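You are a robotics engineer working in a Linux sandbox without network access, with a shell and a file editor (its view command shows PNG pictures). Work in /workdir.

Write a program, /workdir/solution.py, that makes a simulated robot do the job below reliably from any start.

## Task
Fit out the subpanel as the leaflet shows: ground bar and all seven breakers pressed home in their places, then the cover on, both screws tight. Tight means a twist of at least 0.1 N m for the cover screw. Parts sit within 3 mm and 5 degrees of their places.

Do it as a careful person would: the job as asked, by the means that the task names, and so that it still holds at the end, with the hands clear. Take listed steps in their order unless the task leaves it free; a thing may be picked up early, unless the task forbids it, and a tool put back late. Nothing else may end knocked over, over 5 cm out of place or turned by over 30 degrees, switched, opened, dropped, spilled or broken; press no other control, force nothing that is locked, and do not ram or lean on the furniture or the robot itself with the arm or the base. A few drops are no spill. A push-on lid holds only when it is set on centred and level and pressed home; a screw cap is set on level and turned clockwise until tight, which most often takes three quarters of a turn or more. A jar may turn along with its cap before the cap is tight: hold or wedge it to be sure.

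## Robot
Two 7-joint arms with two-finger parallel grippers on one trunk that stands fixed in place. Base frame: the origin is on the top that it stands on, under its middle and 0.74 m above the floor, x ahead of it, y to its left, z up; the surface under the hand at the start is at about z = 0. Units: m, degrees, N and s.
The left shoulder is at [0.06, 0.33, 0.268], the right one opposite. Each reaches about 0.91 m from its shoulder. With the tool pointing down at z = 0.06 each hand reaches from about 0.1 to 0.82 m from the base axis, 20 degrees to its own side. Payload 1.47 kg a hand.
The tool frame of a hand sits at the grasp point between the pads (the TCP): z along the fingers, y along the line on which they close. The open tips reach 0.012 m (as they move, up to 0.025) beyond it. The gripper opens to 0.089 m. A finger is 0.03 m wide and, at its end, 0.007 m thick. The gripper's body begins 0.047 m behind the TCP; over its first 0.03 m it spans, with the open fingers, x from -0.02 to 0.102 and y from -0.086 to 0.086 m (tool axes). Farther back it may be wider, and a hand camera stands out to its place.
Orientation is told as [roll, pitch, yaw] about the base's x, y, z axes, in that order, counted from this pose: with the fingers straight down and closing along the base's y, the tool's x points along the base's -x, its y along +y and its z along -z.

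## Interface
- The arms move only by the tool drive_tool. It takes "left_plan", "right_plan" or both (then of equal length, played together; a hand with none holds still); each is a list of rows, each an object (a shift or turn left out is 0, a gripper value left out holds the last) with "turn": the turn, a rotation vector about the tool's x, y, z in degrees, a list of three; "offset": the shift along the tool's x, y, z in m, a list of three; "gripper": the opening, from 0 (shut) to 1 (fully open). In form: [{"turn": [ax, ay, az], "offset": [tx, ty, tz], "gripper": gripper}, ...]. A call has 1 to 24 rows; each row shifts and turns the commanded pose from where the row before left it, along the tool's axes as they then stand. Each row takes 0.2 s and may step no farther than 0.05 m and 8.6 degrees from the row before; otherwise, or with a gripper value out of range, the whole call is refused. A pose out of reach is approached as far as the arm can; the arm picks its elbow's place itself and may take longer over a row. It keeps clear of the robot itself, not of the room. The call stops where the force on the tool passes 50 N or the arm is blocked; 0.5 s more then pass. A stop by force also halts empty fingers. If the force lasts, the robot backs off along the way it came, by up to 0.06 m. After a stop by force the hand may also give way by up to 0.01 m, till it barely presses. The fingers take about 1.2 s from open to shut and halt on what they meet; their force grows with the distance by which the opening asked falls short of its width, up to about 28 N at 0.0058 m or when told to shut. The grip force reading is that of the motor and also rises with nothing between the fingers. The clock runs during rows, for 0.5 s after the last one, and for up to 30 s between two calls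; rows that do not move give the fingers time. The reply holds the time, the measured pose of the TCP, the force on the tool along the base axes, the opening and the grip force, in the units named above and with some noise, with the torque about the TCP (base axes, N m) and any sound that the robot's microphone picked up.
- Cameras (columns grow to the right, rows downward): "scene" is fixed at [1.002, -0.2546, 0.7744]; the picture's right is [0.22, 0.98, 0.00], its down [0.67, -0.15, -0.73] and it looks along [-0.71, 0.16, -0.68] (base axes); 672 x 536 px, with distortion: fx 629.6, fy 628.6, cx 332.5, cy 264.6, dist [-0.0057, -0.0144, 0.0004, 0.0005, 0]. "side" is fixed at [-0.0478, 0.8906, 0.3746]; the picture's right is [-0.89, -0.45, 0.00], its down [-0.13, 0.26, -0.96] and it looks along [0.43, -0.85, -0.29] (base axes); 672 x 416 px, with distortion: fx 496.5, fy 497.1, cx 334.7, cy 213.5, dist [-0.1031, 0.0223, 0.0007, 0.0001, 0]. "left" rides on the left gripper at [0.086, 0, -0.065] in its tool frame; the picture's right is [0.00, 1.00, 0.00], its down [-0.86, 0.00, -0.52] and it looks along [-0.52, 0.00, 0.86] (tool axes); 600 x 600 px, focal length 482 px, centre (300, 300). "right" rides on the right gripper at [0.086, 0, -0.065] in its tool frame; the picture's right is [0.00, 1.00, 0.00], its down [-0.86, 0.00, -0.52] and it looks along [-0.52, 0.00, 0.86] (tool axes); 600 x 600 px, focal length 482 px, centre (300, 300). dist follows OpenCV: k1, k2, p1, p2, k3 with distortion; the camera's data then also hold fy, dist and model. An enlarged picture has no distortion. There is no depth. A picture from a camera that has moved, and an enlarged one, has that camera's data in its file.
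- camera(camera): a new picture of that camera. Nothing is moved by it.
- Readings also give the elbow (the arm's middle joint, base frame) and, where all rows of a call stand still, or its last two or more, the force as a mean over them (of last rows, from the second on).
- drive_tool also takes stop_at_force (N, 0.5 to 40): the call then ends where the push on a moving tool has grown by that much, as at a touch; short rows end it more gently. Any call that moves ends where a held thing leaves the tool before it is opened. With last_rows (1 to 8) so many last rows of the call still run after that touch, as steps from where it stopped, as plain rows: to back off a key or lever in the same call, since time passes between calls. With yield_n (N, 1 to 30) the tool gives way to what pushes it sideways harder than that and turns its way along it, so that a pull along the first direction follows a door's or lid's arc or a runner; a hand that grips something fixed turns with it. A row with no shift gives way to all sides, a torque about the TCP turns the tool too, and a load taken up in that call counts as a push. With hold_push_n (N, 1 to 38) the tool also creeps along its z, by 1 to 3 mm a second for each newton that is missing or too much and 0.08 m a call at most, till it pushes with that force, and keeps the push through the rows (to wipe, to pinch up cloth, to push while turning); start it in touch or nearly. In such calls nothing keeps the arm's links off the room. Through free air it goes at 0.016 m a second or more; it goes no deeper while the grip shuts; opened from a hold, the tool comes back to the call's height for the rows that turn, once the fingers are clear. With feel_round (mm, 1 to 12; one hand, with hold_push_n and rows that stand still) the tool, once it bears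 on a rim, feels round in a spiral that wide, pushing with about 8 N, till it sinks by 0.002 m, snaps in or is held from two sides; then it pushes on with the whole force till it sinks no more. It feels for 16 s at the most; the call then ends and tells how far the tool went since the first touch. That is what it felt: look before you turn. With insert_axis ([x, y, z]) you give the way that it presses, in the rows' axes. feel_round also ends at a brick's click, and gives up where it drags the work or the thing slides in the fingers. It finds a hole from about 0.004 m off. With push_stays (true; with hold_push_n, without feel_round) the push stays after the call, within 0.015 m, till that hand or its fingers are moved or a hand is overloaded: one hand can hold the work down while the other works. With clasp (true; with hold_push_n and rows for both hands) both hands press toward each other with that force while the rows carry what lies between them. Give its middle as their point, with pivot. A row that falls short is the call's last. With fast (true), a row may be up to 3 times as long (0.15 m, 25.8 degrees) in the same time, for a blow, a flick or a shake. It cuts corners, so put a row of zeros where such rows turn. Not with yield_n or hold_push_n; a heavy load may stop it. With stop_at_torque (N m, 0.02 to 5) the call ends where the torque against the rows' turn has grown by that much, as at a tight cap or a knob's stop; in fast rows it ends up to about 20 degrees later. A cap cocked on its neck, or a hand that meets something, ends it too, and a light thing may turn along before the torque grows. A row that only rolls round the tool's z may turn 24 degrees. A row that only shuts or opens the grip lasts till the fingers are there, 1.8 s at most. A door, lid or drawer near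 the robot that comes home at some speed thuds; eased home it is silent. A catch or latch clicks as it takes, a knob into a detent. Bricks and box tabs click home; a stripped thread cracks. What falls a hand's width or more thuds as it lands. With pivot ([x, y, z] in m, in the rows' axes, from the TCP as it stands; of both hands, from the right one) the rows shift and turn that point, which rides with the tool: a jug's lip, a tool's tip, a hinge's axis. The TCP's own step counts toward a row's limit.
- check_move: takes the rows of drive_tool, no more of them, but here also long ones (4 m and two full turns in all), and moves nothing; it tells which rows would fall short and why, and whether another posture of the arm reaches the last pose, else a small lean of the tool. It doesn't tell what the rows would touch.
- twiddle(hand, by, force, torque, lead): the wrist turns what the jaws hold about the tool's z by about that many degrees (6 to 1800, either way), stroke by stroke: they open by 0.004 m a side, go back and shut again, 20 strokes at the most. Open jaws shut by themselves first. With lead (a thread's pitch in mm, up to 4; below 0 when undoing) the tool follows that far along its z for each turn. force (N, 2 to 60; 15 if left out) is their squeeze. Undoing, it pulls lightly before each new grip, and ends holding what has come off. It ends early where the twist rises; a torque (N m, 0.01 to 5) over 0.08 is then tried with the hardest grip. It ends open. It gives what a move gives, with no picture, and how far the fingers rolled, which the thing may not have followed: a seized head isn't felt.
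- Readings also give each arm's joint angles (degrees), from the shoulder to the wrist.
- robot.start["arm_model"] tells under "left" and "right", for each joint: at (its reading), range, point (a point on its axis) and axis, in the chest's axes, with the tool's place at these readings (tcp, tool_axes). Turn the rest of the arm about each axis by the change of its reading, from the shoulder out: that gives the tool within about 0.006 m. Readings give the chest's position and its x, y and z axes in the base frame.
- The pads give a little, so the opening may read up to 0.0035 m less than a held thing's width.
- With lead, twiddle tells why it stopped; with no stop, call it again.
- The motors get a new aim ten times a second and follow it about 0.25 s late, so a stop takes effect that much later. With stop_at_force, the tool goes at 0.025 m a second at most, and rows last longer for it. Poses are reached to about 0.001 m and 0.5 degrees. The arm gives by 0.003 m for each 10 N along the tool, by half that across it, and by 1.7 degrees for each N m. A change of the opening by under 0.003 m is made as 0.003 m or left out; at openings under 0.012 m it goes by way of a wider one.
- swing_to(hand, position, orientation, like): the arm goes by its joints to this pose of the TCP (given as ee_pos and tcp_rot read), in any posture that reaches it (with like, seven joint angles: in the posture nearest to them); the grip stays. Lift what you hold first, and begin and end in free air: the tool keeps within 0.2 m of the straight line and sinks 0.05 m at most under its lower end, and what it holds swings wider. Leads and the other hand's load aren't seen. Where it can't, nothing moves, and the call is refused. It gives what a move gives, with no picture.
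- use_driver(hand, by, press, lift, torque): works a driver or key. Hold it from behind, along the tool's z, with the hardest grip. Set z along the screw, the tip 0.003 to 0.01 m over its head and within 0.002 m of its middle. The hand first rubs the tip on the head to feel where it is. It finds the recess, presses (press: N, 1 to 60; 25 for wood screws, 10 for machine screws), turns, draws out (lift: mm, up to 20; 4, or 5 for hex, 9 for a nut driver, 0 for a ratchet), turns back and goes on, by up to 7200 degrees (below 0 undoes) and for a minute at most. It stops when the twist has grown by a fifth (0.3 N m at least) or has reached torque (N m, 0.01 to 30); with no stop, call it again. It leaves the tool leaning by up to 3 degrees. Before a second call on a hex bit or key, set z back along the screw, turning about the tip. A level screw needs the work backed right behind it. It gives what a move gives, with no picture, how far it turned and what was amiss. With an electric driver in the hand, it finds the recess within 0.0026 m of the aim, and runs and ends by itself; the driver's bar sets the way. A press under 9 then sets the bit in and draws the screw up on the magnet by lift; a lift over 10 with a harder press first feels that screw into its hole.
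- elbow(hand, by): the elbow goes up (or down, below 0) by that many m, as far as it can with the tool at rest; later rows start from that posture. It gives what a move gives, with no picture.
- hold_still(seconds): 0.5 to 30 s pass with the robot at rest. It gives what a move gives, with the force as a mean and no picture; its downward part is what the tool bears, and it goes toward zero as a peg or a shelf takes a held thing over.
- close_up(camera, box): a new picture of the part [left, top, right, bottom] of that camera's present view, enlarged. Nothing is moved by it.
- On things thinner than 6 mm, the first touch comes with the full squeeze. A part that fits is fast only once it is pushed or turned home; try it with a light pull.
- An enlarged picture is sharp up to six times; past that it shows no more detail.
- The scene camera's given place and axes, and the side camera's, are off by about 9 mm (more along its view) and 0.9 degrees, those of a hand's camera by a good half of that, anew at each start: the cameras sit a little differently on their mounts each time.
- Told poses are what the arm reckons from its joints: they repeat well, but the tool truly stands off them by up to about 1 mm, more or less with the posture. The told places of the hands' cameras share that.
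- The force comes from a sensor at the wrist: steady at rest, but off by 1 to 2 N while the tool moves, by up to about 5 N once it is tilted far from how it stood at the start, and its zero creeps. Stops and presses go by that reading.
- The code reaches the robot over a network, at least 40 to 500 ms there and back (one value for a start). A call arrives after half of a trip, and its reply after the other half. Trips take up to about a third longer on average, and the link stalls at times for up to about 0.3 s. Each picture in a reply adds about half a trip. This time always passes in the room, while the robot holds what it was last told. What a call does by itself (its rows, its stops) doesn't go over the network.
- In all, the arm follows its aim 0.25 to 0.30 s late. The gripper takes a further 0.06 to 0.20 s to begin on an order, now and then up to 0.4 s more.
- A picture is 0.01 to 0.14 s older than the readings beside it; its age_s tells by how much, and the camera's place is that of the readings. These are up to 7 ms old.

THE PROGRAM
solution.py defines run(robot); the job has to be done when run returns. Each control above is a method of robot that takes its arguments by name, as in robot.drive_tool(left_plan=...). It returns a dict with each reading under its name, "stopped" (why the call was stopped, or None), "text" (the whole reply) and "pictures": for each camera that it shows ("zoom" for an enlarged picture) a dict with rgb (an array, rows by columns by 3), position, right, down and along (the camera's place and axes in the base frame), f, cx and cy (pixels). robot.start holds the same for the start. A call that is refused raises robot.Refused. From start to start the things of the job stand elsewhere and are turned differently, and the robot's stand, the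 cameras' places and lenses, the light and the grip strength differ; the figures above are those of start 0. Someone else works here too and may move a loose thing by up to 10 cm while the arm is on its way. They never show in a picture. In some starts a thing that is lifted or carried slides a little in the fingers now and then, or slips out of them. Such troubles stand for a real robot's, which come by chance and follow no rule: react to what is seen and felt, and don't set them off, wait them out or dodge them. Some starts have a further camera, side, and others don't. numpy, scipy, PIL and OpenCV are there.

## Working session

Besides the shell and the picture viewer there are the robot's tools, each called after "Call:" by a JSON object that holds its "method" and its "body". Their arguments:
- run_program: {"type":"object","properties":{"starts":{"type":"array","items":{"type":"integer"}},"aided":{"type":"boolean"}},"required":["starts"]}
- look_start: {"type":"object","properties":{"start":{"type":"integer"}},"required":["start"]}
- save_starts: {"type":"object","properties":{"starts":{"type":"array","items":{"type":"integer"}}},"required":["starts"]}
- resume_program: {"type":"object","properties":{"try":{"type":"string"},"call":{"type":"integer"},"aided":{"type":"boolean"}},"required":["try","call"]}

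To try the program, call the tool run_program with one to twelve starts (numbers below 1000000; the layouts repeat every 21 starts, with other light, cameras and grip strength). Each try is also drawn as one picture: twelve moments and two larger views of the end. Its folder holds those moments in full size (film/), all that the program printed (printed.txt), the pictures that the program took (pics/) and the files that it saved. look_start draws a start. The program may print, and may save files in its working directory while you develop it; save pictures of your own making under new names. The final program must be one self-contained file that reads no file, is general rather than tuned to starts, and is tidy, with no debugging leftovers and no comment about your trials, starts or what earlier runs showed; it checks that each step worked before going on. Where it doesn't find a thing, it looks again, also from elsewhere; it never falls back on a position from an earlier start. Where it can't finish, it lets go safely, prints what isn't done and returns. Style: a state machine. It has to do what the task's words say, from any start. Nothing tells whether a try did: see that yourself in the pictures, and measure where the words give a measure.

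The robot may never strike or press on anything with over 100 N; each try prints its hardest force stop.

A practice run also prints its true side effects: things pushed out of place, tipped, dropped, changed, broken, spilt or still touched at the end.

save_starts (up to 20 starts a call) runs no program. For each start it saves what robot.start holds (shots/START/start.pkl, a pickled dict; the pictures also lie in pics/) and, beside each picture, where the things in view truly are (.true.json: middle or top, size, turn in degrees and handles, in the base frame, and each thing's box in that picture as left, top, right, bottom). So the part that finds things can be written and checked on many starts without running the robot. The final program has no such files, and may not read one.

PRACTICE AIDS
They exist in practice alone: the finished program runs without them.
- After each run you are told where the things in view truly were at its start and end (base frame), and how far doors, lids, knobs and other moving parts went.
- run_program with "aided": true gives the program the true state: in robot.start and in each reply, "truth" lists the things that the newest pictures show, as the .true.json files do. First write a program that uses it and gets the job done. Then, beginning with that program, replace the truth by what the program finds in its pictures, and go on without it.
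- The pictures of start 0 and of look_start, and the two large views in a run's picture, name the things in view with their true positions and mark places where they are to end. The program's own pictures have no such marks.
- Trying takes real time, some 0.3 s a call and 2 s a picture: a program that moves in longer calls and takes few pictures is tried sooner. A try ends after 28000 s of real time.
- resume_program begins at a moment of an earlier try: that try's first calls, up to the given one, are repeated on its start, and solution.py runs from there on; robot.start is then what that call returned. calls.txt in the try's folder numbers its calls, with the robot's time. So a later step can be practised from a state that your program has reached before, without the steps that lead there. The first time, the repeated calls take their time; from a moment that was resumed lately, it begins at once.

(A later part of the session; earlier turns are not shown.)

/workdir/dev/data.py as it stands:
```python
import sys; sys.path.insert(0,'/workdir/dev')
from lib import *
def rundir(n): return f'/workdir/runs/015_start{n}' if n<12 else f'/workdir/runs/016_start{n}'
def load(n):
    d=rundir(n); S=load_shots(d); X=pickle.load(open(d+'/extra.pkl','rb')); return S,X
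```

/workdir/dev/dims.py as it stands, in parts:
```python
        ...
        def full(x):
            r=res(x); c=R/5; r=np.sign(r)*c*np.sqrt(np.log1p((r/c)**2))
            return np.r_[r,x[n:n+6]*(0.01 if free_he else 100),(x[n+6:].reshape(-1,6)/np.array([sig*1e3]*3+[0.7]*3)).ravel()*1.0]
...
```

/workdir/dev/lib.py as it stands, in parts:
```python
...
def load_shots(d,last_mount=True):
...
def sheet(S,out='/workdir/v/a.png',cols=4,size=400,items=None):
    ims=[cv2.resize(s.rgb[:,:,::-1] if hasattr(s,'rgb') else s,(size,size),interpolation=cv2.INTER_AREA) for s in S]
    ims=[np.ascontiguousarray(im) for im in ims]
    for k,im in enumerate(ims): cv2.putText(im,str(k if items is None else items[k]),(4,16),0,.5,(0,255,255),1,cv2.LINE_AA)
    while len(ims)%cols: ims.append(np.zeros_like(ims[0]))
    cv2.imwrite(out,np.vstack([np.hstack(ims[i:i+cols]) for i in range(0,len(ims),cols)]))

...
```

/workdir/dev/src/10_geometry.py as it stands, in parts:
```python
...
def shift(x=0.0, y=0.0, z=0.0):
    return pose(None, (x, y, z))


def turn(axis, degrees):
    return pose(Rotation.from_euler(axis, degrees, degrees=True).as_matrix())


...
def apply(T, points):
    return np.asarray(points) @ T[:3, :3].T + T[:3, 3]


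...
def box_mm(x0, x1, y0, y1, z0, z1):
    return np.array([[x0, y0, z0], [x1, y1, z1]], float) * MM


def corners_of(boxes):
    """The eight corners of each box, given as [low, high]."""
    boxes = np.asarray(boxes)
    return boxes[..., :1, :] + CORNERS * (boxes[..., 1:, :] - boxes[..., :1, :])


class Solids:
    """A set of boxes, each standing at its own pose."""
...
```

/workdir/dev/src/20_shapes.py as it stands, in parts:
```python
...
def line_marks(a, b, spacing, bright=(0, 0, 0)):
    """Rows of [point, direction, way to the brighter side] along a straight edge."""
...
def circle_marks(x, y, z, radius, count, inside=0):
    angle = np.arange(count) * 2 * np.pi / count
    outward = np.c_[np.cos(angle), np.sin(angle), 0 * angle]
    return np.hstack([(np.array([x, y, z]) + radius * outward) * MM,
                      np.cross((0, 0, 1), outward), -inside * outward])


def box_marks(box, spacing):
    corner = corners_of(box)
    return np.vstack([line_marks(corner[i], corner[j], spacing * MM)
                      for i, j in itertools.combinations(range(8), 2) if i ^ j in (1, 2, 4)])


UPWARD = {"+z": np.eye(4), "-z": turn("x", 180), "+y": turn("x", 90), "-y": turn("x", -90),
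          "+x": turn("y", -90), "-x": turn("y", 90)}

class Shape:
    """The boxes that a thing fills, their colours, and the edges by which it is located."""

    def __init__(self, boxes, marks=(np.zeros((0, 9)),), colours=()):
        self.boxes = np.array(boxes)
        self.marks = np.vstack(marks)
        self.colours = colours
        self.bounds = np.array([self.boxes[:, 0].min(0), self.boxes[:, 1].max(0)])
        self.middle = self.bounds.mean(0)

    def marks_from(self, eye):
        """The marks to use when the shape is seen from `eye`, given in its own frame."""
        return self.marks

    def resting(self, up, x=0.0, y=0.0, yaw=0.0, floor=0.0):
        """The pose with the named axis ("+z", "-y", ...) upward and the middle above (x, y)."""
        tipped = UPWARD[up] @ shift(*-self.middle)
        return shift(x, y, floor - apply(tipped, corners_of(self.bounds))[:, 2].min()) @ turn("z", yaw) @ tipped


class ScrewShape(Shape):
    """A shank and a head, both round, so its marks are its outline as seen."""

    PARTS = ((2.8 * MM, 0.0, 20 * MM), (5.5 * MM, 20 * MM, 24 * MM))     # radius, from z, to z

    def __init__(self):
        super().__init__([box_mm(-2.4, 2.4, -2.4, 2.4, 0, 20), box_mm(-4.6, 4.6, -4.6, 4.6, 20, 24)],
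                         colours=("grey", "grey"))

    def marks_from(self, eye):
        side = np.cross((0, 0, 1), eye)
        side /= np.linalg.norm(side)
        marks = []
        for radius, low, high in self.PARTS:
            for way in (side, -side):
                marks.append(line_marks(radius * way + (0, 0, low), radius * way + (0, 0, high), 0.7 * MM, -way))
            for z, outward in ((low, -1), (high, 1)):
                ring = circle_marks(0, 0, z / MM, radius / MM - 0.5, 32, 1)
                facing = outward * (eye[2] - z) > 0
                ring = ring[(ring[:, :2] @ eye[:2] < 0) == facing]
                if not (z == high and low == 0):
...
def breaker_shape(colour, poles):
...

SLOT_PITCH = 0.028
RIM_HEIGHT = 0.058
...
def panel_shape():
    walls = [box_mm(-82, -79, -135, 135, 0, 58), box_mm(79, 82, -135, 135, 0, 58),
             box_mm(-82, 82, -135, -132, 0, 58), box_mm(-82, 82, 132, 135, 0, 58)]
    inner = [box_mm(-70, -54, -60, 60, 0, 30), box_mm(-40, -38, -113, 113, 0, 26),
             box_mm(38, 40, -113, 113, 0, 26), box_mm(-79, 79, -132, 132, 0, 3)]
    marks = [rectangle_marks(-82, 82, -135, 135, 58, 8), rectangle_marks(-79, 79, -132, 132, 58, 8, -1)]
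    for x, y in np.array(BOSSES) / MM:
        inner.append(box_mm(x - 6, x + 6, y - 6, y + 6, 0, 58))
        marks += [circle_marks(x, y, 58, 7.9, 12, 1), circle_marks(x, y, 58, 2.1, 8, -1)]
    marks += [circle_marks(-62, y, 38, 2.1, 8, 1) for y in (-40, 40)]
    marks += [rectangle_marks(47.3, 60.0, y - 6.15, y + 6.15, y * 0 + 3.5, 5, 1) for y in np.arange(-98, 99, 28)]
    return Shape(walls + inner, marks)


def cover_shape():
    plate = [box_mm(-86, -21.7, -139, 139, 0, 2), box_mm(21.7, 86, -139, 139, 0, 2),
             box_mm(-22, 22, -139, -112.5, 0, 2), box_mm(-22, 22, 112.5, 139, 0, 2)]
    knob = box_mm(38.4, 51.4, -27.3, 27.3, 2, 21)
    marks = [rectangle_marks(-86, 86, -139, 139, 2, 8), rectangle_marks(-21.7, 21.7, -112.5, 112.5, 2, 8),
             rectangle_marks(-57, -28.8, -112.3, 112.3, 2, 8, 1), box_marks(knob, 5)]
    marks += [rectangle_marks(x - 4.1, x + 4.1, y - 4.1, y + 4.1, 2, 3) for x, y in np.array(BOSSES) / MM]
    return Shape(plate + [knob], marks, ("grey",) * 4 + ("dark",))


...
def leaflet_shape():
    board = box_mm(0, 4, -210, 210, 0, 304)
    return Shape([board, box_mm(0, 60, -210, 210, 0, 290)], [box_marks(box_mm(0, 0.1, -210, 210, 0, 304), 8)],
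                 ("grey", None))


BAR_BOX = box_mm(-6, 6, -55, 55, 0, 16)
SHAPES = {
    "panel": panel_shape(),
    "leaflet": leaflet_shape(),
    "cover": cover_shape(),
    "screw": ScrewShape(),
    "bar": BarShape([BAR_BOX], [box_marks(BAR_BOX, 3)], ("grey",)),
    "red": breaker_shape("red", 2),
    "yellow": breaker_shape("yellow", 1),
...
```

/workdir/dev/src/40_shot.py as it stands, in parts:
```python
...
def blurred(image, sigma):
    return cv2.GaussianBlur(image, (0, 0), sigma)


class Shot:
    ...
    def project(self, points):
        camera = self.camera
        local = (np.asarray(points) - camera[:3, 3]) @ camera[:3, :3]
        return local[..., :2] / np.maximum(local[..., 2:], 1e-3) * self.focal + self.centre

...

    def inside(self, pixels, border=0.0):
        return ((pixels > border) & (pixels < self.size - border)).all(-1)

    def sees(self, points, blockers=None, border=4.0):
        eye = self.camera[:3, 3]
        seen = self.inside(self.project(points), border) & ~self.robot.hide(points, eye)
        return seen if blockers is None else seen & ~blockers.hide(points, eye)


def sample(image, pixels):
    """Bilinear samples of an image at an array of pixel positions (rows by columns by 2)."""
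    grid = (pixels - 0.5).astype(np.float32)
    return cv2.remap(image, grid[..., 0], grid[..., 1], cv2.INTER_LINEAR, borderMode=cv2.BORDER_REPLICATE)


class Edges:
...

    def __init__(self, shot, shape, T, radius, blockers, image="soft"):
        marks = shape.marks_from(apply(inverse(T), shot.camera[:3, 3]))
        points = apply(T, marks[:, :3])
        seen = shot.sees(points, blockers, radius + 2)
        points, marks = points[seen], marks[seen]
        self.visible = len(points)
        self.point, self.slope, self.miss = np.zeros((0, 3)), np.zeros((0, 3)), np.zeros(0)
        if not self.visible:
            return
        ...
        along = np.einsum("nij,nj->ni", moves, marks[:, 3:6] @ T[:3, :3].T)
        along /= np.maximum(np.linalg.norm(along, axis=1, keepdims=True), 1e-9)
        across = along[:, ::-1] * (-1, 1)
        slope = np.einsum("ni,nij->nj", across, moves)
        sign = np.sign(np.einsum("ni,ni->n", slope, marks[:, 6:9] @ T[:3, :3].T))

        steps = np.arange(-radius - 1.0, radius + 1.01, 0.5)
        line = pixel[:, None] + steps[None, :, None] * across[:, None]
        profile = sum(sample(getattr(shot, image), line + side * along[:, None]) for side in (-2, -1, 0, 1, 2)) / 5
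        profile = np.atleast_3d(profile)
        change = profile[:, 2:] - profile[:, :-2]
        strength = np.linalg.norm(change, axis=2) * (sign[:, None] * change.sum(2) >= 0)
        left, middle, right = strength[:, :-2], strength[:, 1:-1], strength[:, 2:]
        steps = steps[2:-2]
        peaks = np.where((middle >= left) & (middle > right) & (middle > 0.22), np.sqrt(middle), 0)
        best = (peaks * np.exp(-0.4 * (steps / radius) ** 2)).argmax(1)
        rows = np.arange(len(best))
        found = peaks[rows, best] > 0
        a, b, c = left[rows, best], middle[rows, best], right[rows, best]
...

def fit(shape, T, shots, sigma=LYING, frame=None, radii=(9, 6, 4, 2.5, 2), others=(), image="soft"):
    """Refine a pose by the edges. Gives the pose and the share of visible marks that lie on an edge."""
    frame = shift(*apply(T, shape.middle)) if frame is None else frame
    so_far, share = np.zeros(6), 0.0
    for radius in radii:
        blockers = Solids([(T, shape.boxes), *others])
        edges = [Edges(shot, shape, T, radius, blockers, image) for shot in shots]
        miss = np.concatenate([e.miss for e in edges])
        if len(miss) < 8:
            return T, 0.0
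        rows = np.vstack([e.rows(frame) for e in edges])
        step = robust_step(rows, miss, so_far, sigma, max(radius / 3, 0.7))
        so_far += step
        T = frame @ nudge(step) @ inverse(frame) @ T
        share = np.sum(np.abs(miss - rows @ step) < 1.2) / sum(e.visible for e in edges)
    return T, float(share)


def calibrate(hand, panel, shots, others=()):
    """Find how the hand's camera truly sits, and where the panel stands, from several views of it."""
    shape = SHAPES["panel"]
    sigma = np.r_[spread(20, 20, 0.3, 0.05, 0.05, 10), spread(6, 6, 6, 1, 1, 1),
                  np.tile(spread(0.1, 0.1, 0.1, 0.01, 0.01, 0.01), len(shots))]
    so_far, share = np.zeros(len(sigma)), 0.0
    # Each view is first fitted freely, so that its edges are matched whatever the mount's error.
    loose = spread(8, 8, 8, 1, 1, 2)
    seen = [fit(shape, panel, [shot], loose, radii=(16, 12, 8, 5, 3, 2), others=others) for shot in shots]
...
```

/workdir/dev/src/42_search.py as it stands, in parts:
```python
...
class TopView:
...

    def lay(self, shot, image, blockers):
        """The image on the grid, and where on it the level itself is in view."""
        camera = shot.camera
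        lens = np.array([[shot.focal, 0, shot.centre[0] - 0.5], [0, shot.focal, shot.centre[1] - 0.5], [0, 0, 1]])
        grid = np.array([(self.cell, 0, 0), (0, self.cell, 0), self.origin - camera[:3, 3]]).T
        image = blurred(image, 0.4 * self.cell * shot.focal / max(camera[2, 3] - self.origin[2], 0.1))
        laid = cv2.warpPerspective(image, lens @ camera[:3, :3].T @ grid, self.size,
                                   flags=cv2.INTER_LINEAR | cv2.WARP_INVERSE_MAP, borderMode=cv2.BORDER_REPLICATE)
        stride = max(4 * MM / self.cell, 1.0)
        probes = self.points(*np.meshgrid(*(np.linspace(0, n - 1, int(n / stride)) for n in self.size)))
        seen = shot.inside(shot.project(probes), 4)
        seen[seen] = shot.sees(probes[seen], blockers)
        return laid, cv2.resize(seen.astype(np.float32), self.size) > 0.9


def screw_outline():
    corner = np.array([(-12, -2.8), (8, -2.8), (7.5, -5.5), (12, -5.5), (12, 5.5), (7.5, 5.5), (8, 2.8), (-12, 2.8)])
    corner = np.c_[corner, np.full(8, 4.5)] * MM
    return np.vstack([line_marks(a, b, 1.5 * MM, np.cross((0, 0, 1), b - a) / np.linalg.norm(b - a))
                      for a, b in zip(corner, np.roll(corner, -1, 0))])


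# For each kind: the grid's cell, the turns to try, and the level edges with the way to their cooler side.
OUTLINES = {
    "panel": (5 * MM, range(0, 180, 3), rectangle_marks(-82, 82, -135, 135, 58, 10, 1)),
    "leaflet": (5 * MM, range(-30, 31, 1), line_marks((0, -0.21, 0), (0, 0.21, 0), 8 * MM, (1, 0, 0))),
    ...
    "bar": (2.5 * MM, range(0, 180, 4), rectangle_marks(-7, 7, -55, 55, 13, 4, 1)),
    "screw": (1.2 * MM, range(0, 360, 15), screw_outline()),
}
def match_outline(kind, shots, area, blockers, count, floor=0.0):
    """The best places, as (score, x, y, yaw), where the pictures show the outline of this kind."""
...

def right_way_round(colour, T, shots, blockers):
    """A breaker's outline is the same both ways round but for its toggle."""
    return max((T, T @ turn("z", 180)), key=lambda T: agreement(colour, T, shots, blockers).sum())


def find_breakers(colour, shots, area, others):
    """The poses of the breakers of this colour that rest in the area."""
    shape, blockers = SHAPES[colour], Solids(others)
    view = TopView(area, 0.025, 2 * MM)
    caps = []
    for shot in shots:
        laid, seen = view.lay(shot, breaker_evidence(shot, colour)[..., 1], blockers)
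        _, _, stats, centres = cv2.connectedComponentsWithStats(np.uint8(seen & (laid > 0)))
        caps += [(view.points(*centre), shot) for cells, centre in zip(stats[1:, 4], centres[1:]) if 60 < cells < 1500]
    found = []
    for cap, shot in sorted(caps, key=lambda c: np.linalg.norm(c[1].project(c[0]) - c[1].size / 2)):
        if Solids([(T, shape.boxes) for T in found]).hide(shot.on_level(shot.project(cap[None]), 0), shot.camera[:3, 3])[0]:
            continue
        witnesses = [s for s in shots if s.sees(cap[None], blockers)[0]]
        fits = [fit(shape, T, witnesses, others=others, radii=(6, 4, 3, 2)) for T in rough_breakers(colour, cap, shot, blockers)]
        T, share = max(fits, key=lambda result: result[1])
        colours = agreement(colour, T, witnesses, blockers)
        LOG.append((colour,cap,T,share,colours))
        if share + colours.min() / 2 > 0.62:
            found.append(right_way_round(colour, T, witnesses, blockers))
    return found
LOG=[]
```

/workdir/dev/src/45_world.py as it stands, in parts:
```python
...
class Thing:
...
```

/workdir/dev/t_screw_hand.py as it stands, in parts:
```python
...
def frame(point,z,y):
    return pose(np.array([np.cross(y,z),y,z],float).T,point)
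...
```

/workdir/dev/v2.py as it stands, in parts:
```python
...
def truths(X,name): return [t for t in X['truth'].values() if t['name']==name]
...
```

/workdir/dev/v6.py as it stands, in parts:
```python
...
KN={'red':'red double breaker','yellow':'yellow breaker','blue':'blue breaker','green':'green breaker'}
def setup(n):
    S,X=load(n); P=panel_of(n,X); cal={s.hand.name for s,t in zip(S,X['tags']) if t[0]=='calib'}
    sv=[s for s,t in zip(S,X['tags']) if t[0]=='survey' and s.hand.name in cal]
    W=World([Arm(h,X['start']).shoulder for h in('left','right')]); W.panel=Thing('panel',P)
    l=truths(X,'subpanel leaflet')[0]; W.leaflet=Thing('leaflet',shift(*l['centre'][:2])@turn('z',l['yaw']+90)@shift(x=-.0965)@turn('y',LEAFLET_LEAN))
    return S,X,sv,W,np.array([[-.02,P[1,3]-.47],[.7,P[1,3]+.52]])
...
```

View /workdir/v/a.png

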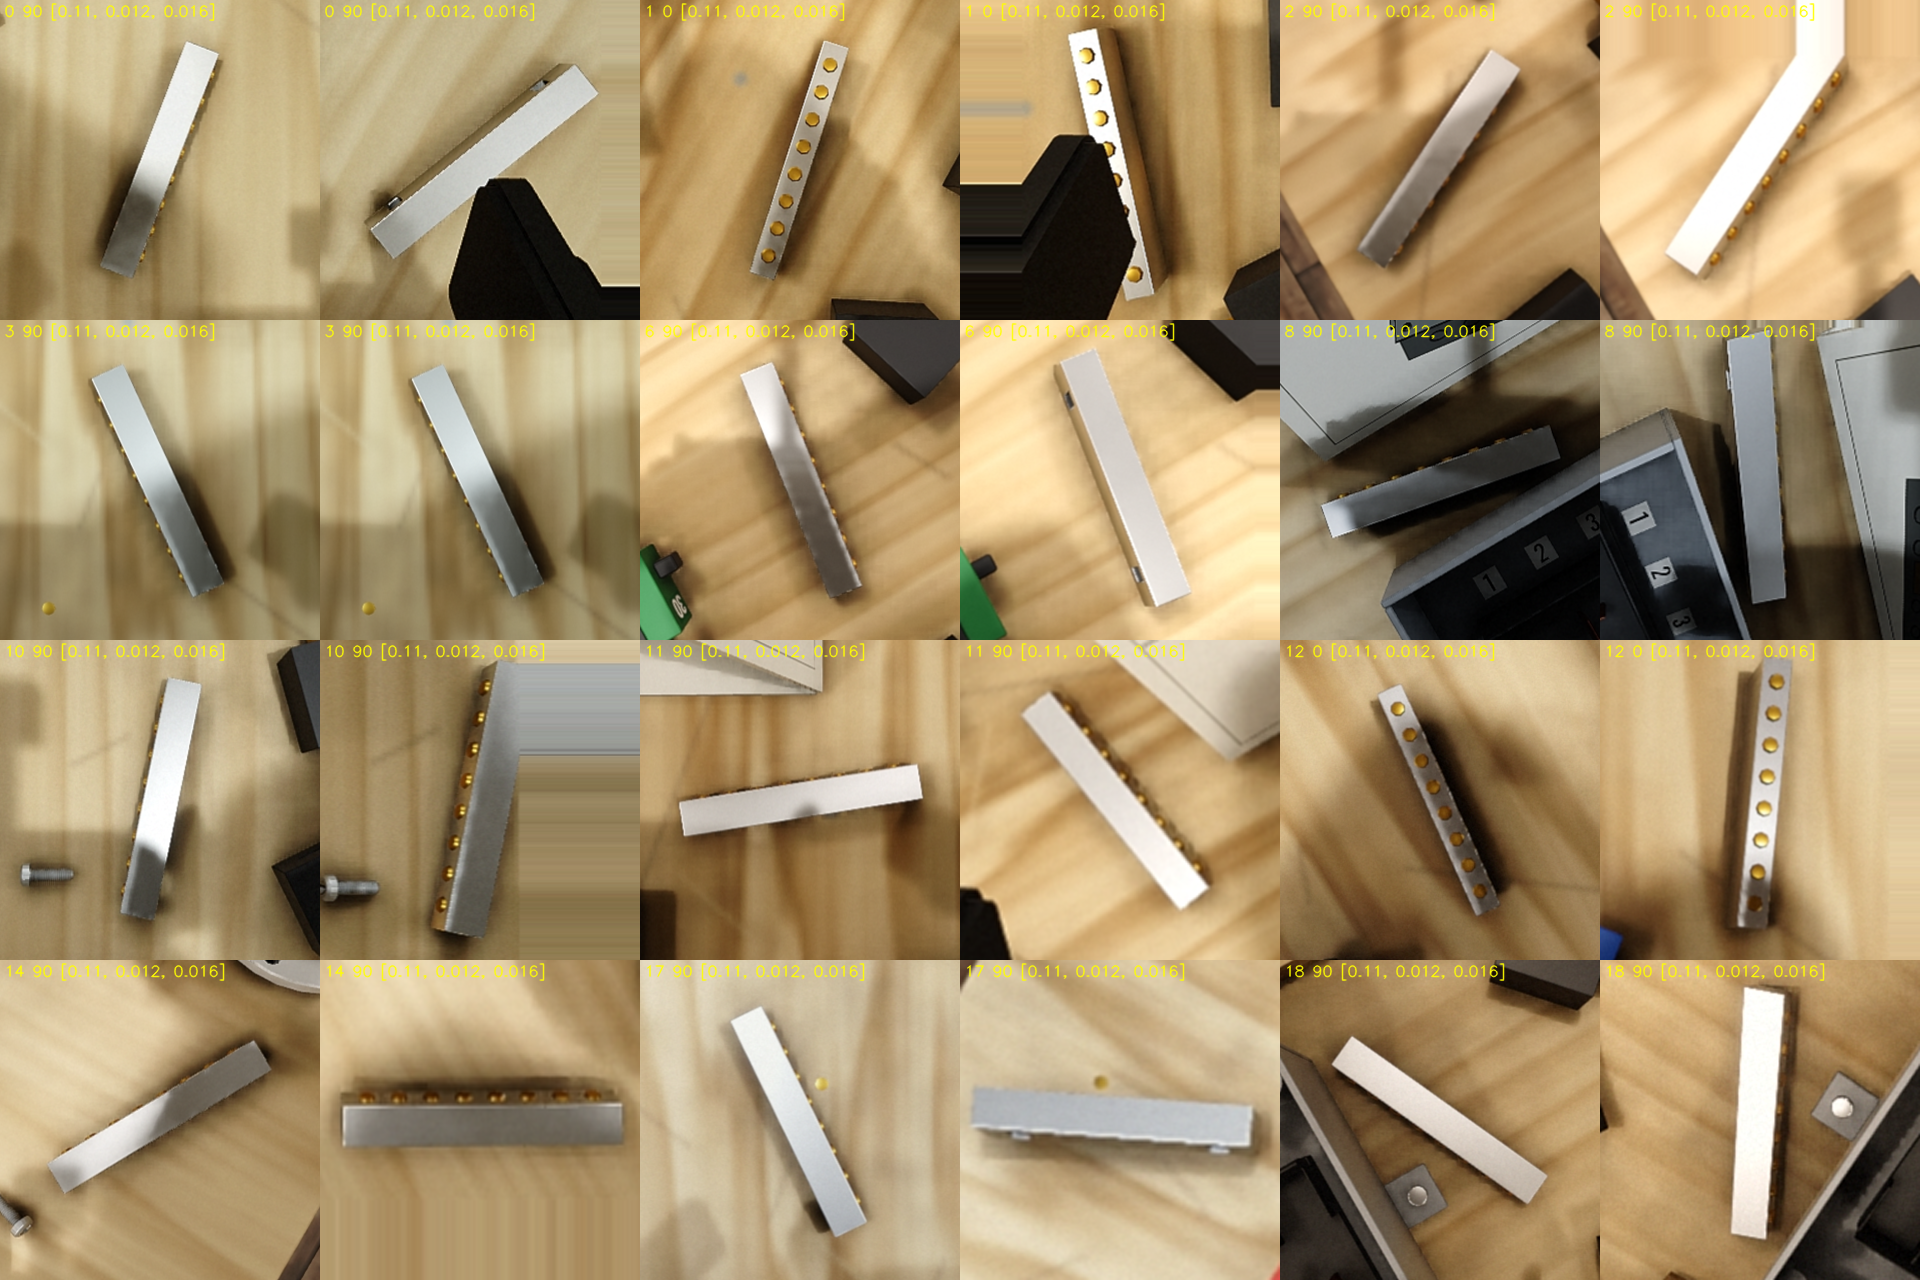

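```bash
cd /workdir/dev && cat t_screw_hand.py | cut -c1-260 && cat > v9.py <<'E'
from data import *
S=load_shots('../runs/009_start3'); Z=[s for s in S if s.focal>600]; print(len(S),[round(s.focal) for s in Z])
c=lambda s: cv2.applyColorMap(np.clip((blurred(s.cool,1.5)+1.2)/1.5*255,0,255).astype(np.uint8),cv2.COLORMAP_TURBO)
sheet([s.rgb[:,:,::-1] for s in Z[:6]]+[c(s) for s in Z[:6]],cols=min(6,len(Z)),size=330)
E
python v9.py
```

```text
import sys; sys.path.insert(0,'/workdir/dev')
from lib import *
def run(robot):
    try: main(robot)
    finally: save_shots()
def frame(point,z,y):
    return pose(np.array([np.cross(y,z),y,z],float).T,point)
def main(robot):
    st=pickle.load(open('/workdir/dev/state3.pkl','rb')); now=robot.start; robot.start=st['start']
    link=Link(robot); L=Hand(link,'left'); R=Hand(link,'right'); L.mount=st['L']; R.mount=st['R']; P=st['P']; PR=st['PR']; L.rest()
    cover=SHAPES['cover']; screw=SHAPES['screw']; seat=PR@shift(z=.058)
    go(R,view_pose((.345,-.06,0),.42,180)); s=R.look(); C,sh=fit(cover,seat,[s]); print('cover',pstr(inverse(seat)@C),sh)
    G=shift(.045,0,.004+tip_reach(.013))@turn('z',-90)@DOWN
    go(R,raised(C@G,.05)); R.line(C@G); R.grip(0); R.line(raised(C@G,.006),raised(seat@G,.006),raised(seat@G,-.0005),step=.003); R.grip(.03); R.line(raised(seat@G,.08))
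    go(R,view_pose((.345,-.06,0),.42,180)); s=R.look(); C,sh=fit(cover,seat,[s]); print('cover',pstr(inverse(seat)@C),sh)
    go(R,shift(.3,-.45,.3)@turn('z',180)@DOWN)
    go(L,view_pose((.39,.209,0),.2,180)); L.grip(.03); s=L.look((.39,.209,0),.06)
    S=best_fit(screw,[screw.resting('',.39,.209,a) for a in range(0,360,30)],[s])
    head=apply(S,(0,0,.022)); d=S[:3,2]*(1,1,0); d/=np.linalg.norm(d)
    at=head*(1,1,0)+d*.0105+(0,0,.001+tip_reach(.011))
    Ts=[frame(at,(0,0,-1),f*np.cross(d,(0,0,1))) for f in(1,-1)]
    T=Ts[first_go(L,[raised(T,.05) for T in Ts])]; L.line(T); brief(L,L.grip(0),'grip'); L.line(raised(T,.12)); G1=inverse(S)@T
    s=L.look(apply(L.tool@inverse(G1),screw.middle),.05); Sh,sh=fit(screw,s.tool@inverse(G1),[s],spread(2,2,2,5,5,5)); print('inhand',pstr(G1@inverse(s.tool)@Sh),sh)
    # handover 1
    H=shift(.33,.03,.25)@turn('z',90-heading(d))@pose(S[:3,:3])
    go(L,H@G1)
    opts=[]
    for a in range(0,360,90):
        G2=shift(z=.010-tip_reach(.006))@turn('z',a); q=best_q(R,H@G2)
        gap=Solids([(H@G1,hand_boxes(.011))]).gap_to_boxes((H@G2)[None],hand_boxes(.02)).min()
        print(a,gap,None if q is None else (R.arm.strain(q[None]),np.degrees(q)))
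        if q is not None and gap>.003: opts.append((R.arm.strain(q[None])[0],a,G2))
    G2=min(opts)[2]; R.grip(.02); go(R,H@G2@shift(z=-.08)); R.look()
    for back in(.05,.03,.02,.01,.005,0):
        print(back,R.line(H@G2@shift(z=-back)),pstr(inverse(H@G2)@R.tool),R.reading('wrist_force'))
    R.look(); L.look(); brief(R,R.grip(0),'vice'); brief(L,L.grip(.03),'open'); print(L.line(L.tool@shift(z=-.08))); R.look(apply(H,screw.middle),.05)
    G3=shift(z=.0195+tip_reach(.011))@turn('z',heading(G2[:3,0])+90)@turn('x',180); c=[G3,G3@turn('z',180)]
    G3=c[first_go(L,[H@g@shift(z=-.08) for g in c])]; L.grip(.022); L.look(apply(H,screw.middle),.05)
    for back in(.03,.02,.01,.005,0):
        print(back,L.line(H@G3@shift(z=-back)),pstr(inverse(H@G3)@L.tool),L.reading('wrist_force'))
    L.look(apply(H,screw.middle),.05); brief(L,L.grip(0),'take'); brief(R,R.grip(.02),'open'); print(R.line(R.tool@shift(z=-.08)))
    s=L.look(apply(H,screw.middle),.05); Sh,sh=fit(screw,s.tool@inverse(G3),[s],spread(2,2,2,3,3,3)); print('inhand',pstr(G3@inverse(s.tool)@Sh),sh)
    go(R,shift(.3,-.45,.3)@turn('z',180)@DOWN)
    boss=apply(P,(*BOSSES[0],.058)); go(L,shift(*boss)@shift(z=.03+.0195+tip_reach(.011))@turn('z',180)@DOWN)
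    L.look(boss+(0,0,.02),.08); L.look(apply(L.tool@inverse(G3),screw.middle),.05)
13 [1867, 1148, 1573, 2192, 1385, 1385, 1008, 1385]
```

View /workdir/v/a.png

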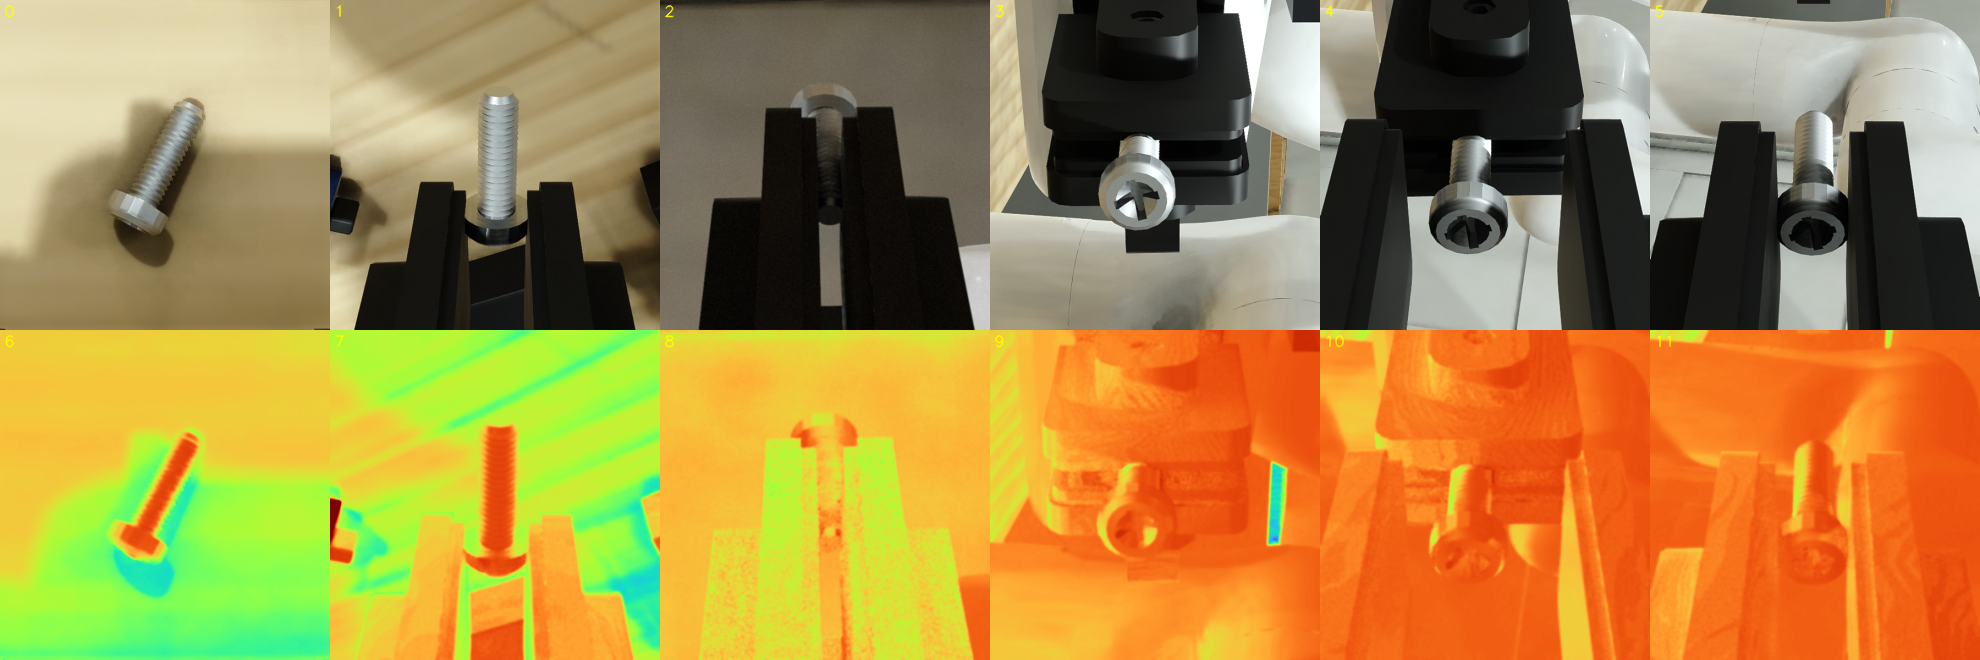

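```bash
cd /workdir && python - <<'E'
p='dev/src/20_shapes.py'; s=open(p).read()
a=s.index('class Shape:'); b=s.index('SLOT_PITCH')
new='''class Shape:
    """The boxes that a thing fills, and the edges by which it is located."""

    twin = None         # a turn that leaves the outline as it is, but not the way round

    def __init__(self, boxes, marks):
        self.boxes = np.array(boxes)
        self.marks = np.vstack(marks)
        self.bounds = np.array([self.boxes[:, 0].min(0), self.boxes[:, 1].max(0)])
        self.middle = self.bounds.mean(0)

    def marks_from(self, eye):
        """The marks to use when the shape is seen from `eye`, given in its own frame."""
        return self.marks

    def hint(self, shot, T, others):
        """How much the picture speaks for this pose rather than for its twin."""
        return 0.0

    def resting(self, up, x=0.0, y=0.0, yaw=0.0, floor=0.0):
        """The pose with the named axis ("+z", "-y", ...) upward and the middle above (x, y)."""
        tipped = UPWARD[up] @ shift(*-self.middle)
        return shift(x, y, floor - apply(tipped, corners_of(self.bounds))[:, 2].min()) @ turn("z", yaw) @ tipped


class ScrewShape(Shape):
    """A shank and a head, both round, so its marks are its outline as seen."""

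    PARTS = ((2.8 * MM, 0.3 * MM, 20 * MM), (5.4 * MM, 20 * MM, 23.6 * MM))     # radius, from z, to z

    def __init__(self):
        super().__init__([box_mm(-2.4, 2.4, -2.4, 2.4, 0, 20), box_mm(-4.6, 4.6, -4.6, 4.6, 20.3, 23.3)], [[]])

    def marks_from(self, eye):
        side = np.cross((0, 0, 1), eye)
        side /= np.linalg.norm(side)
        marks = []
        for radius, low, high in self.PARTS:
            for way in (side, -side):
                marks.append(line_marks(radius * way + (0, 0, low), radius * way + (0, 0, high), 0.8 * MM))
            for z, outward in ((low, -1), (high, 1)):
                ring = circle_marks(0, 0, z / MM, radius / MM - 0.2, 32)
                marks.append(ring[(ring[:, :2] @ eye[:2] < 0) == (outward * (eye[2] - z) > 0)])
        return np.vstack(marks)

    def resting(self, up, x=0.0, y=0.0, yaw=0.0, floor=0.0):
        """Lying on the edge of its head and on its tip, with the head towards `yaw`."""
        return shift(x, y, floor + 4.25 * MM) @ turn("z", yaw) @ turn("y", 81.3) @ shift(*-self.middle)


class BarShape(Shape):
    """Its faces mirror the bench when seen at a slant, so only the one that faces the eye is used."""

    twin = shift(z=0.016) @ turn("y", 180)

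    def __init__(self):
        box = box_mm(-6, 6, -55, 55, 0, 16)
        super().__init__([box], [box_marks(box, 3)])

    def marks_from(self, eye):
        offset = eye - self.middle
        axis = np.argmax(np.abs(offset) * (1.0, 0.3, 1.0))
        level = self.bounds[int(offset[axis] > 0), axis]
        return self.marks[np.abs(self.marks[:, axis] - level) < 1e-6]

    def hint(self, shot, T, others):
        """The brass heads on its top are warmer than the gaps between them."""
        def heads(T):
            probes = apply(T, [(0, k * 6.55 * MM, 17 * MM) for k in range(-7, 8)])
            warmth = np.where(shot.sees(probes, Solids([(T, self.boxes), *others])), -shot.at(shot.cool, probes), np.nan)
            return np.nansum(np.clip(warmth[2:-1:2] - (warmth[1:-2:2] + warmth[3::2]) / 2, -0.3, 0.3))
        return heads(T) - heads(T @ self.twin)


class BreakerShape(Shape):
    """A dark body, a coloured cap, a toggle to one side and a white dot on the shoulder below it."""

    twin = turn("z", 180)

    def __init__(self, poles):
        half, toggle = np.array([12.3, 6.0]) + 14.0 * (poles - 1)
        boxes = [box_mm(-37, 37, -half, half, 0, 45), box_mm(-20, 20, -half, half, 45, 59.8),
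                 box_mm(-11.8, -4.2, -toggle, toggle, 59.8, 69.7)]
        self.dots = np.array([(-29, 28 * pole - 14 * (poles - 1), 45) for pole in range(poles)]) * MM
        super().__init__(boxes, [box_marks(box, spacing) for box, spacing in zip(boxes, (4, 3, 3))]
                         + [circle_marks(*dot / MM, 1.7, 6, 1) for dot in self.dots])

    def hint(self, shot, T, others):
        """The toggle hides the colour of what is behind it, and the dot is bright."""
        blockers = Solids([(T, self.boxes[:2]), *others])
        toggle = corners_of(self.boxes[2] + [[2 * MM], [-2 * MM]])
        total = 0.0
        for probes, measure in ((toggle, lambda c: -np.ptp(c, axis=1) / 2), (self.dots, lambda c: c.mean(1) / 6)):
            here, mirrored = apply(T, probes), apply(T @ self.twin, probes)
            seen = shot.sees(here, blockers) & shot.sees(mirrored, blockers)
            total += np.mean(seen * (measure(shot.at(shot.soft, here)) - measure(shot.at(shot.soft, mirrored))))
        return total


'''
s=s[:a]+new+s[b:]
s=s.replace('''    return Shape(plate + [knob], marks, ("grey",) * 4 + ("dark",))''','''    return Shape(plate + [knob], marks)''')
s=s.replace('''[box_marks(box_mm(0, 0.1, -210, 210, 0, 304), 8)],
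                 ("grey", None))''','''[box_marks(box_mm(0, 0.1, -210, 210, 0, 304), 8)])''')
s=s.replace('BAR_BOX = box_mm(-6, 6, -55, 55, 0, 16)\n','').replace('BarShape([BAR_BOX], [box_marks(BAR_BOX, 3)], ("grey",))','BarShape()')
s=s.replace('breaker_shape("red", 2)','BreakerShape(2)')
for c in('yellow','blue','green'): s=s.replace(f'breaker_shape("{c}", 1)','BreakerShape(1)')
s=s.replace("y + 6.15, y * 0 + 3.5,","y + 6.15, 3.5,")
open(p,'w').write(s)

p='dev/src/40_shot.py'; s=open(p).read()
s=s.replace('''    def inside(self, pixels''','''    def at(self, image, points):
        """The values of one of this picture's images at points in space."""
        return sample(image, self.project(points)[None])[0]

    def inside(self, pixels''')
s=s.replace(', blockers, image="soft"):',', blockers):').replace("getattr(shot, image)","shot.soft").replace("        profile = np.atleast_3d(profile)\n","")
s=s.replace(', others=(), image="soft"):',', others=()):').replace("radius, blockers, image)","radius, blockers)")
open(p,'w').write(s)

p='dev/src/42_search.py'; s=open(p).read()
a=s.index('def right_way_round'); b=s.index('def find_breakers')
s=s[:a]+s[b:]
s=s.replace("        LOG.append((colour,cap,T,share,colours))\n","").replace("LOG=[]\n","").replace("found.append(right_way_round(colour, T, witnesses, blockers))","found.append(T)")
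a=s.index('def screw_outline'); b=s.index('# For each kind')
s=s[:a]+'''def screw_outline():
    """Its ends count most, as they tell a screw from a piece of a screwdriver's shaft."""
    corner = np.array([(-12, -2.5), (8, -2.5), (7.7, -5.2), (12, -5.2), (12, 5.2), (7.7, 5.2), (8, 2.5), (-12, 2.5)])
    corner = np.c_[corner, np.full(8, 5.5)] * MM
    spacings = np.array([2, 1, 2, 1.2, 2, 1, 2, 0.6]) * MM
    return np.vstack([line_marks(a, b, spacing, np.cross((0, 0, 1), b - a) / np.linalg.norm(b - a))
                      for a, b, spacing in zip(corner, np.roll(corner, -1, 0), spacings)])


'''+s[b:]
s=s.replace('range(0, 360, 15), screw_outline','range(0, 360, 10), screw_outline')
open(p,'w').write(s)
E
cat > dev/v10.py <<'E'
from v6 import *
OUT=pickle.load(open('tp.pkl','rb')); H=[]; 
for n in range(21):
    S,X,sv,W,area=setup(n); line=f'{n:2d}'
    W.loose=[Thing(k,T) for k,T in OUT[n]]
    for th in W.loose:
        T=th.T
        if T[2,1]>.5: T=T@th.shape.twin
        c=[s for s,(tag,tg) in zip(S,X['tags']) if tag==KN[th.kind] and np.linalg.norm(th.middle-tg)<.03]
        o=W.blockers(th)
        T1=fit(th.shape,T,c[:1],others=o)[0] if c else T
        H.append((sum(th.shape.hint(s,T,o) for s in sv),sum(th.shape.hint(s,T1,o) for s in c[:1]),n,T[2,2]>.5))
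    # cover
    sh=SHAPES['cover']; sc,x,y,w=match_outline('cover',sv,area,Solids(W.blockers()),1)[0]
    f=[fit(sh,sh.resting('+z',x,y,w+a),sv,others=W.blockers()) for a in(0,180)]; line+=f' cov {sc:.2f} {f[0][1]:.2f} {f[1][1]:.2f}'; W.loose.append(Thing('cover',max(f,key=lambda a:a[1])[0]))
    sh=SHAPES['bar']; (sc,x,y,w),(s2,*_)=match_outline('bar',sv,area,Solids(W.blockers()),2); line+=f' |bar {sc:.2f} {s2:.2f}'
    c=[s for s,(tag,tg) in zip(S,X['tags']) if tag=='ground bar']
    for shots in(sv,c):
        line+=' /'
        for up in('+z','+x'):
            T,share=fit(sh,sh.resting(up,x,y,w),shots,others=W.blockers(),radii=(6,4,2.5,2) if shots is sv else(9,6,4,2.5,2)); line+=f' {share:.2f}({sum(sh.hint(s,T,W.blockers()) for s in shots):+.1f})'
    W.loose.append(Thing('bar',T))
    tr=np.array([t['centre'][:2] for t in truths(X,'cover screw')]); m=lambda s,x,y,w: f"{s:.2f}"+(lambda d: f'[{d:.0f}]' if d<20 else '')(np.linalg.norm(tr-(x,y),axis=1).min()*1000)
    line+=' |scr '+' '.join(m(*f) for f in match_outline('screw',sv,area,Solids(W.blockers()),3))+' /'
    for s,(tag,tg) in zip(S,X['tags']):
        if tag=='cover screw': line+=' '+','.join(m(*f) for f in match_outline('screw',[s],np.array(tg[:2])+[[-.13],[.13]],Solids(W.blockers()),2))
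    print(line,flush=True)
H=np.array(H); L=H[H[:,3]==0]; print(np.percentile(L[:,:2],[0,2,5,10,50],axis=0).T, H[H[:,3]==1])
E
cd dev && python v10.py
```

```text
 0 cov 0.92 0.55 0.74 |bar 0.96 0.75 / 0.45(-0.1) 1.00(+3.2) / 0.26(+0.1) 1.00(+1.6) |scr 0.83 0.83 0.82[0] / 0.89[1],0.58[14] 0.86[1],0.65
 1 cov 0.92 0.31 0.34 |bar 0.97 0.73 / 1.00(+3.6) 0.61(+0.0) / 0.97(+1.8) 0.65(+0.1) |scr 0.79[0] 0.56 0.54 / 0.88[1],0.84 0.87[1],0.65
 2 cov 0.82 0.61 0.77 |bar 0.96 0.75 / 0.33(-0.0) 0.89(+0.6) / 0.39(-0.0) 0.98(+1.4) |scr 0.82 0.79 0.78[1] / 0.89[1],0.67 0.88[1],0.57
 3 cov 0.93 0.63 0.83 |bar 0.96 0.72 / 0.50(+0.0) 0.99(-0.3) / 0.51(-0.0) 1.00(-1.6) |scr 0.81 0.78 0.76[0] / 0.85[1],0.46
 4 cov 0.95 0.80 0.54 |bar 0.96 0.79 / 0.48(+0.0) 0.86(+1.3) / 0.45(-0.0) 0.84(+1.4) |scr 0.81[1] 0.81 0.80 / 0.88[1],0.51 0.84[1],0.46
 5 cov 0.95 0.66 0.47 |bar 0.95 0.82 / 0.43(+0.0) 0.95(-1.4) / 0.28(-0.0) 1.00(-1.3) |scr 0.77 0.77 0.75[2] / 0.86[1],0.73 0.80[1],0.60
 6 cov 0.75 0.66 0.80 |bar 0.95 0.82 / 0.36(+0.0) 0.98(+3.3) / 0.42(-0.0) 0.99(+1.4) |scr 0.83 0.81[1] 0.80 / 0.86[1],0.64 0.85[1],0.48
 7 cov 0.91 0.87 0.63 |bar 0.93 0.74 / 0.45(+0.0) 0.97(-0.4) / 0.24(+0.0) 1.00(-1.4) |scr 0.80[1] 0.79 0.79 / 0.83[1],0.64 0.84[1],0.53
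 8 cov 0.68 0.61 0.86 |bar 0.89 0.72 / 0.57(+0.0) 1.00(+3.9) / 0.64(-0.0) 0.99(+1.8) |scr 0.85 0.85 0.78 / 0.86[1],0.67 0.85[1],0.47[15]
 9 cov 0.64 0.55 0.80 |bar 0.91 0.73 / 0.40(-0.0) 0.76(+0.1) / 0.50(-0.0) 1.00(-0.8) |scr 0.84 0.83 0.82[0] / 0.85[1],0.67 0.88[1],0.49
10 cov 0.94 0.64 0.87 |bar 0.95 0.73 / 0.47(-0.0) 1.00(+2.0) / 0.28(-0.1) 0.99(+1.6) |scr 0.84[1] 0.82 0.79 / 0.84[1],0.59 0.89[2],0.48
11 cov 0.92 0.68 0.86 |bar 0.97 0.79 / 0.51(+0.0) 1.00(+1.0) / 0.29(-0.0) 1.00(+0.8) |scr 0.83 0.81 0.79[0] / 0.81[1],0.63 0.81[1],0.59
12 cov 0.74 0.56 0.74 |bar 0.94 0.67 / 1.00(+3.0) 0.67(+0.1) / 0.97(+1.8) 0.55(-0.1) |scr 0.81[1] 0.77[1] 0.59 / 0.88[1],0.52 0.87[1],0.70
13 cov 0.93 0.49 0.58 |bar 0.97 0.74 / 0.34(+0.0) 0.84(+0.1) / 0.45(+0.0) 0.99(-1.8) |scr 0.84[2] 0.83 0.80 / 0.88[1],0.60 0.87[2],0.67
14 cov 0.97 0.88 0.65 |bar 0.96 0.81 / 0.38(+0.0) 1.00(+2.6) / 0.56(+0.0) 1.00(+1.8) |scr 0.84 0.82 0.78[0] / 0.86[1],0.82[1] 0.87[2],0.71[1]
15 cov 0.93 0.85 0.60 |bar 0.96 0.79 / 0.40(+0.0) 0.97(+2.7) / 0.50(+0.0) 1.00(+1.8) |scr 0.87[2] 0.82 0.82 / 0.87[1],0.51 0.81[1],0.44
16 cov 0.93 0.58 0.42 |bar 0.97 0.69 / 0.51(+0.0) 1.00(+0.1) / 0.26(-0.0) 1.00(-1.3) |scr 0.83[1] 0.83 0.78[1] / 0.87[1],0.61
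17 cov 0.95 0.63 0.87 |bar 0.94 0.69 / 0.46(-0.0) 0.99(+0.4) / 0.23(+0.0) 1.00(-1.1) |scr 0.81 0.81[0] 0.80 / 0.85[1],0.58 0.81[1],0.41
18 cov 0.95 0.90 0.64 |bar 0.97 0.77 / 0.45(-0.0) 0.99(+1.2) / 0.50(-0.0) 1.00(+1.1) |scr 0.83[2] 0.81 0.80 / 0.86[1],0.49 0.85[1],0.82[1]
19 cov 0.93 0.72 0.53 |bar 0.96 0.77 / 0.34(+0.0) 0.80(-0.1) / 0.51(-0.0) 1.00(-0.9) |scr 0.83 0.79 0.77[1] / 0.85[1],0.53 0.78[1],0.56
20 cov 0.94 0.47 0.61 |bar 0.97 0.80 / 0.50(+0.0) 0.78(+1.4) / 0.49(-0.0) 0.94(+1.4) |scr 0.81 0.80 0.70[1] / 0.89[1],0.88[1] 0.88[1],0.83[1]
[[-0.    0.17  0.37  0.46  1.64]
 [-0.03  0.16  0.21  0.38  0.73]] [[ 7.53  3.47  0.    1.  ]
 [-1.61 -2.3   4.    1.  ]
 [ 7.8   3.86  5.    1.  ]]
```

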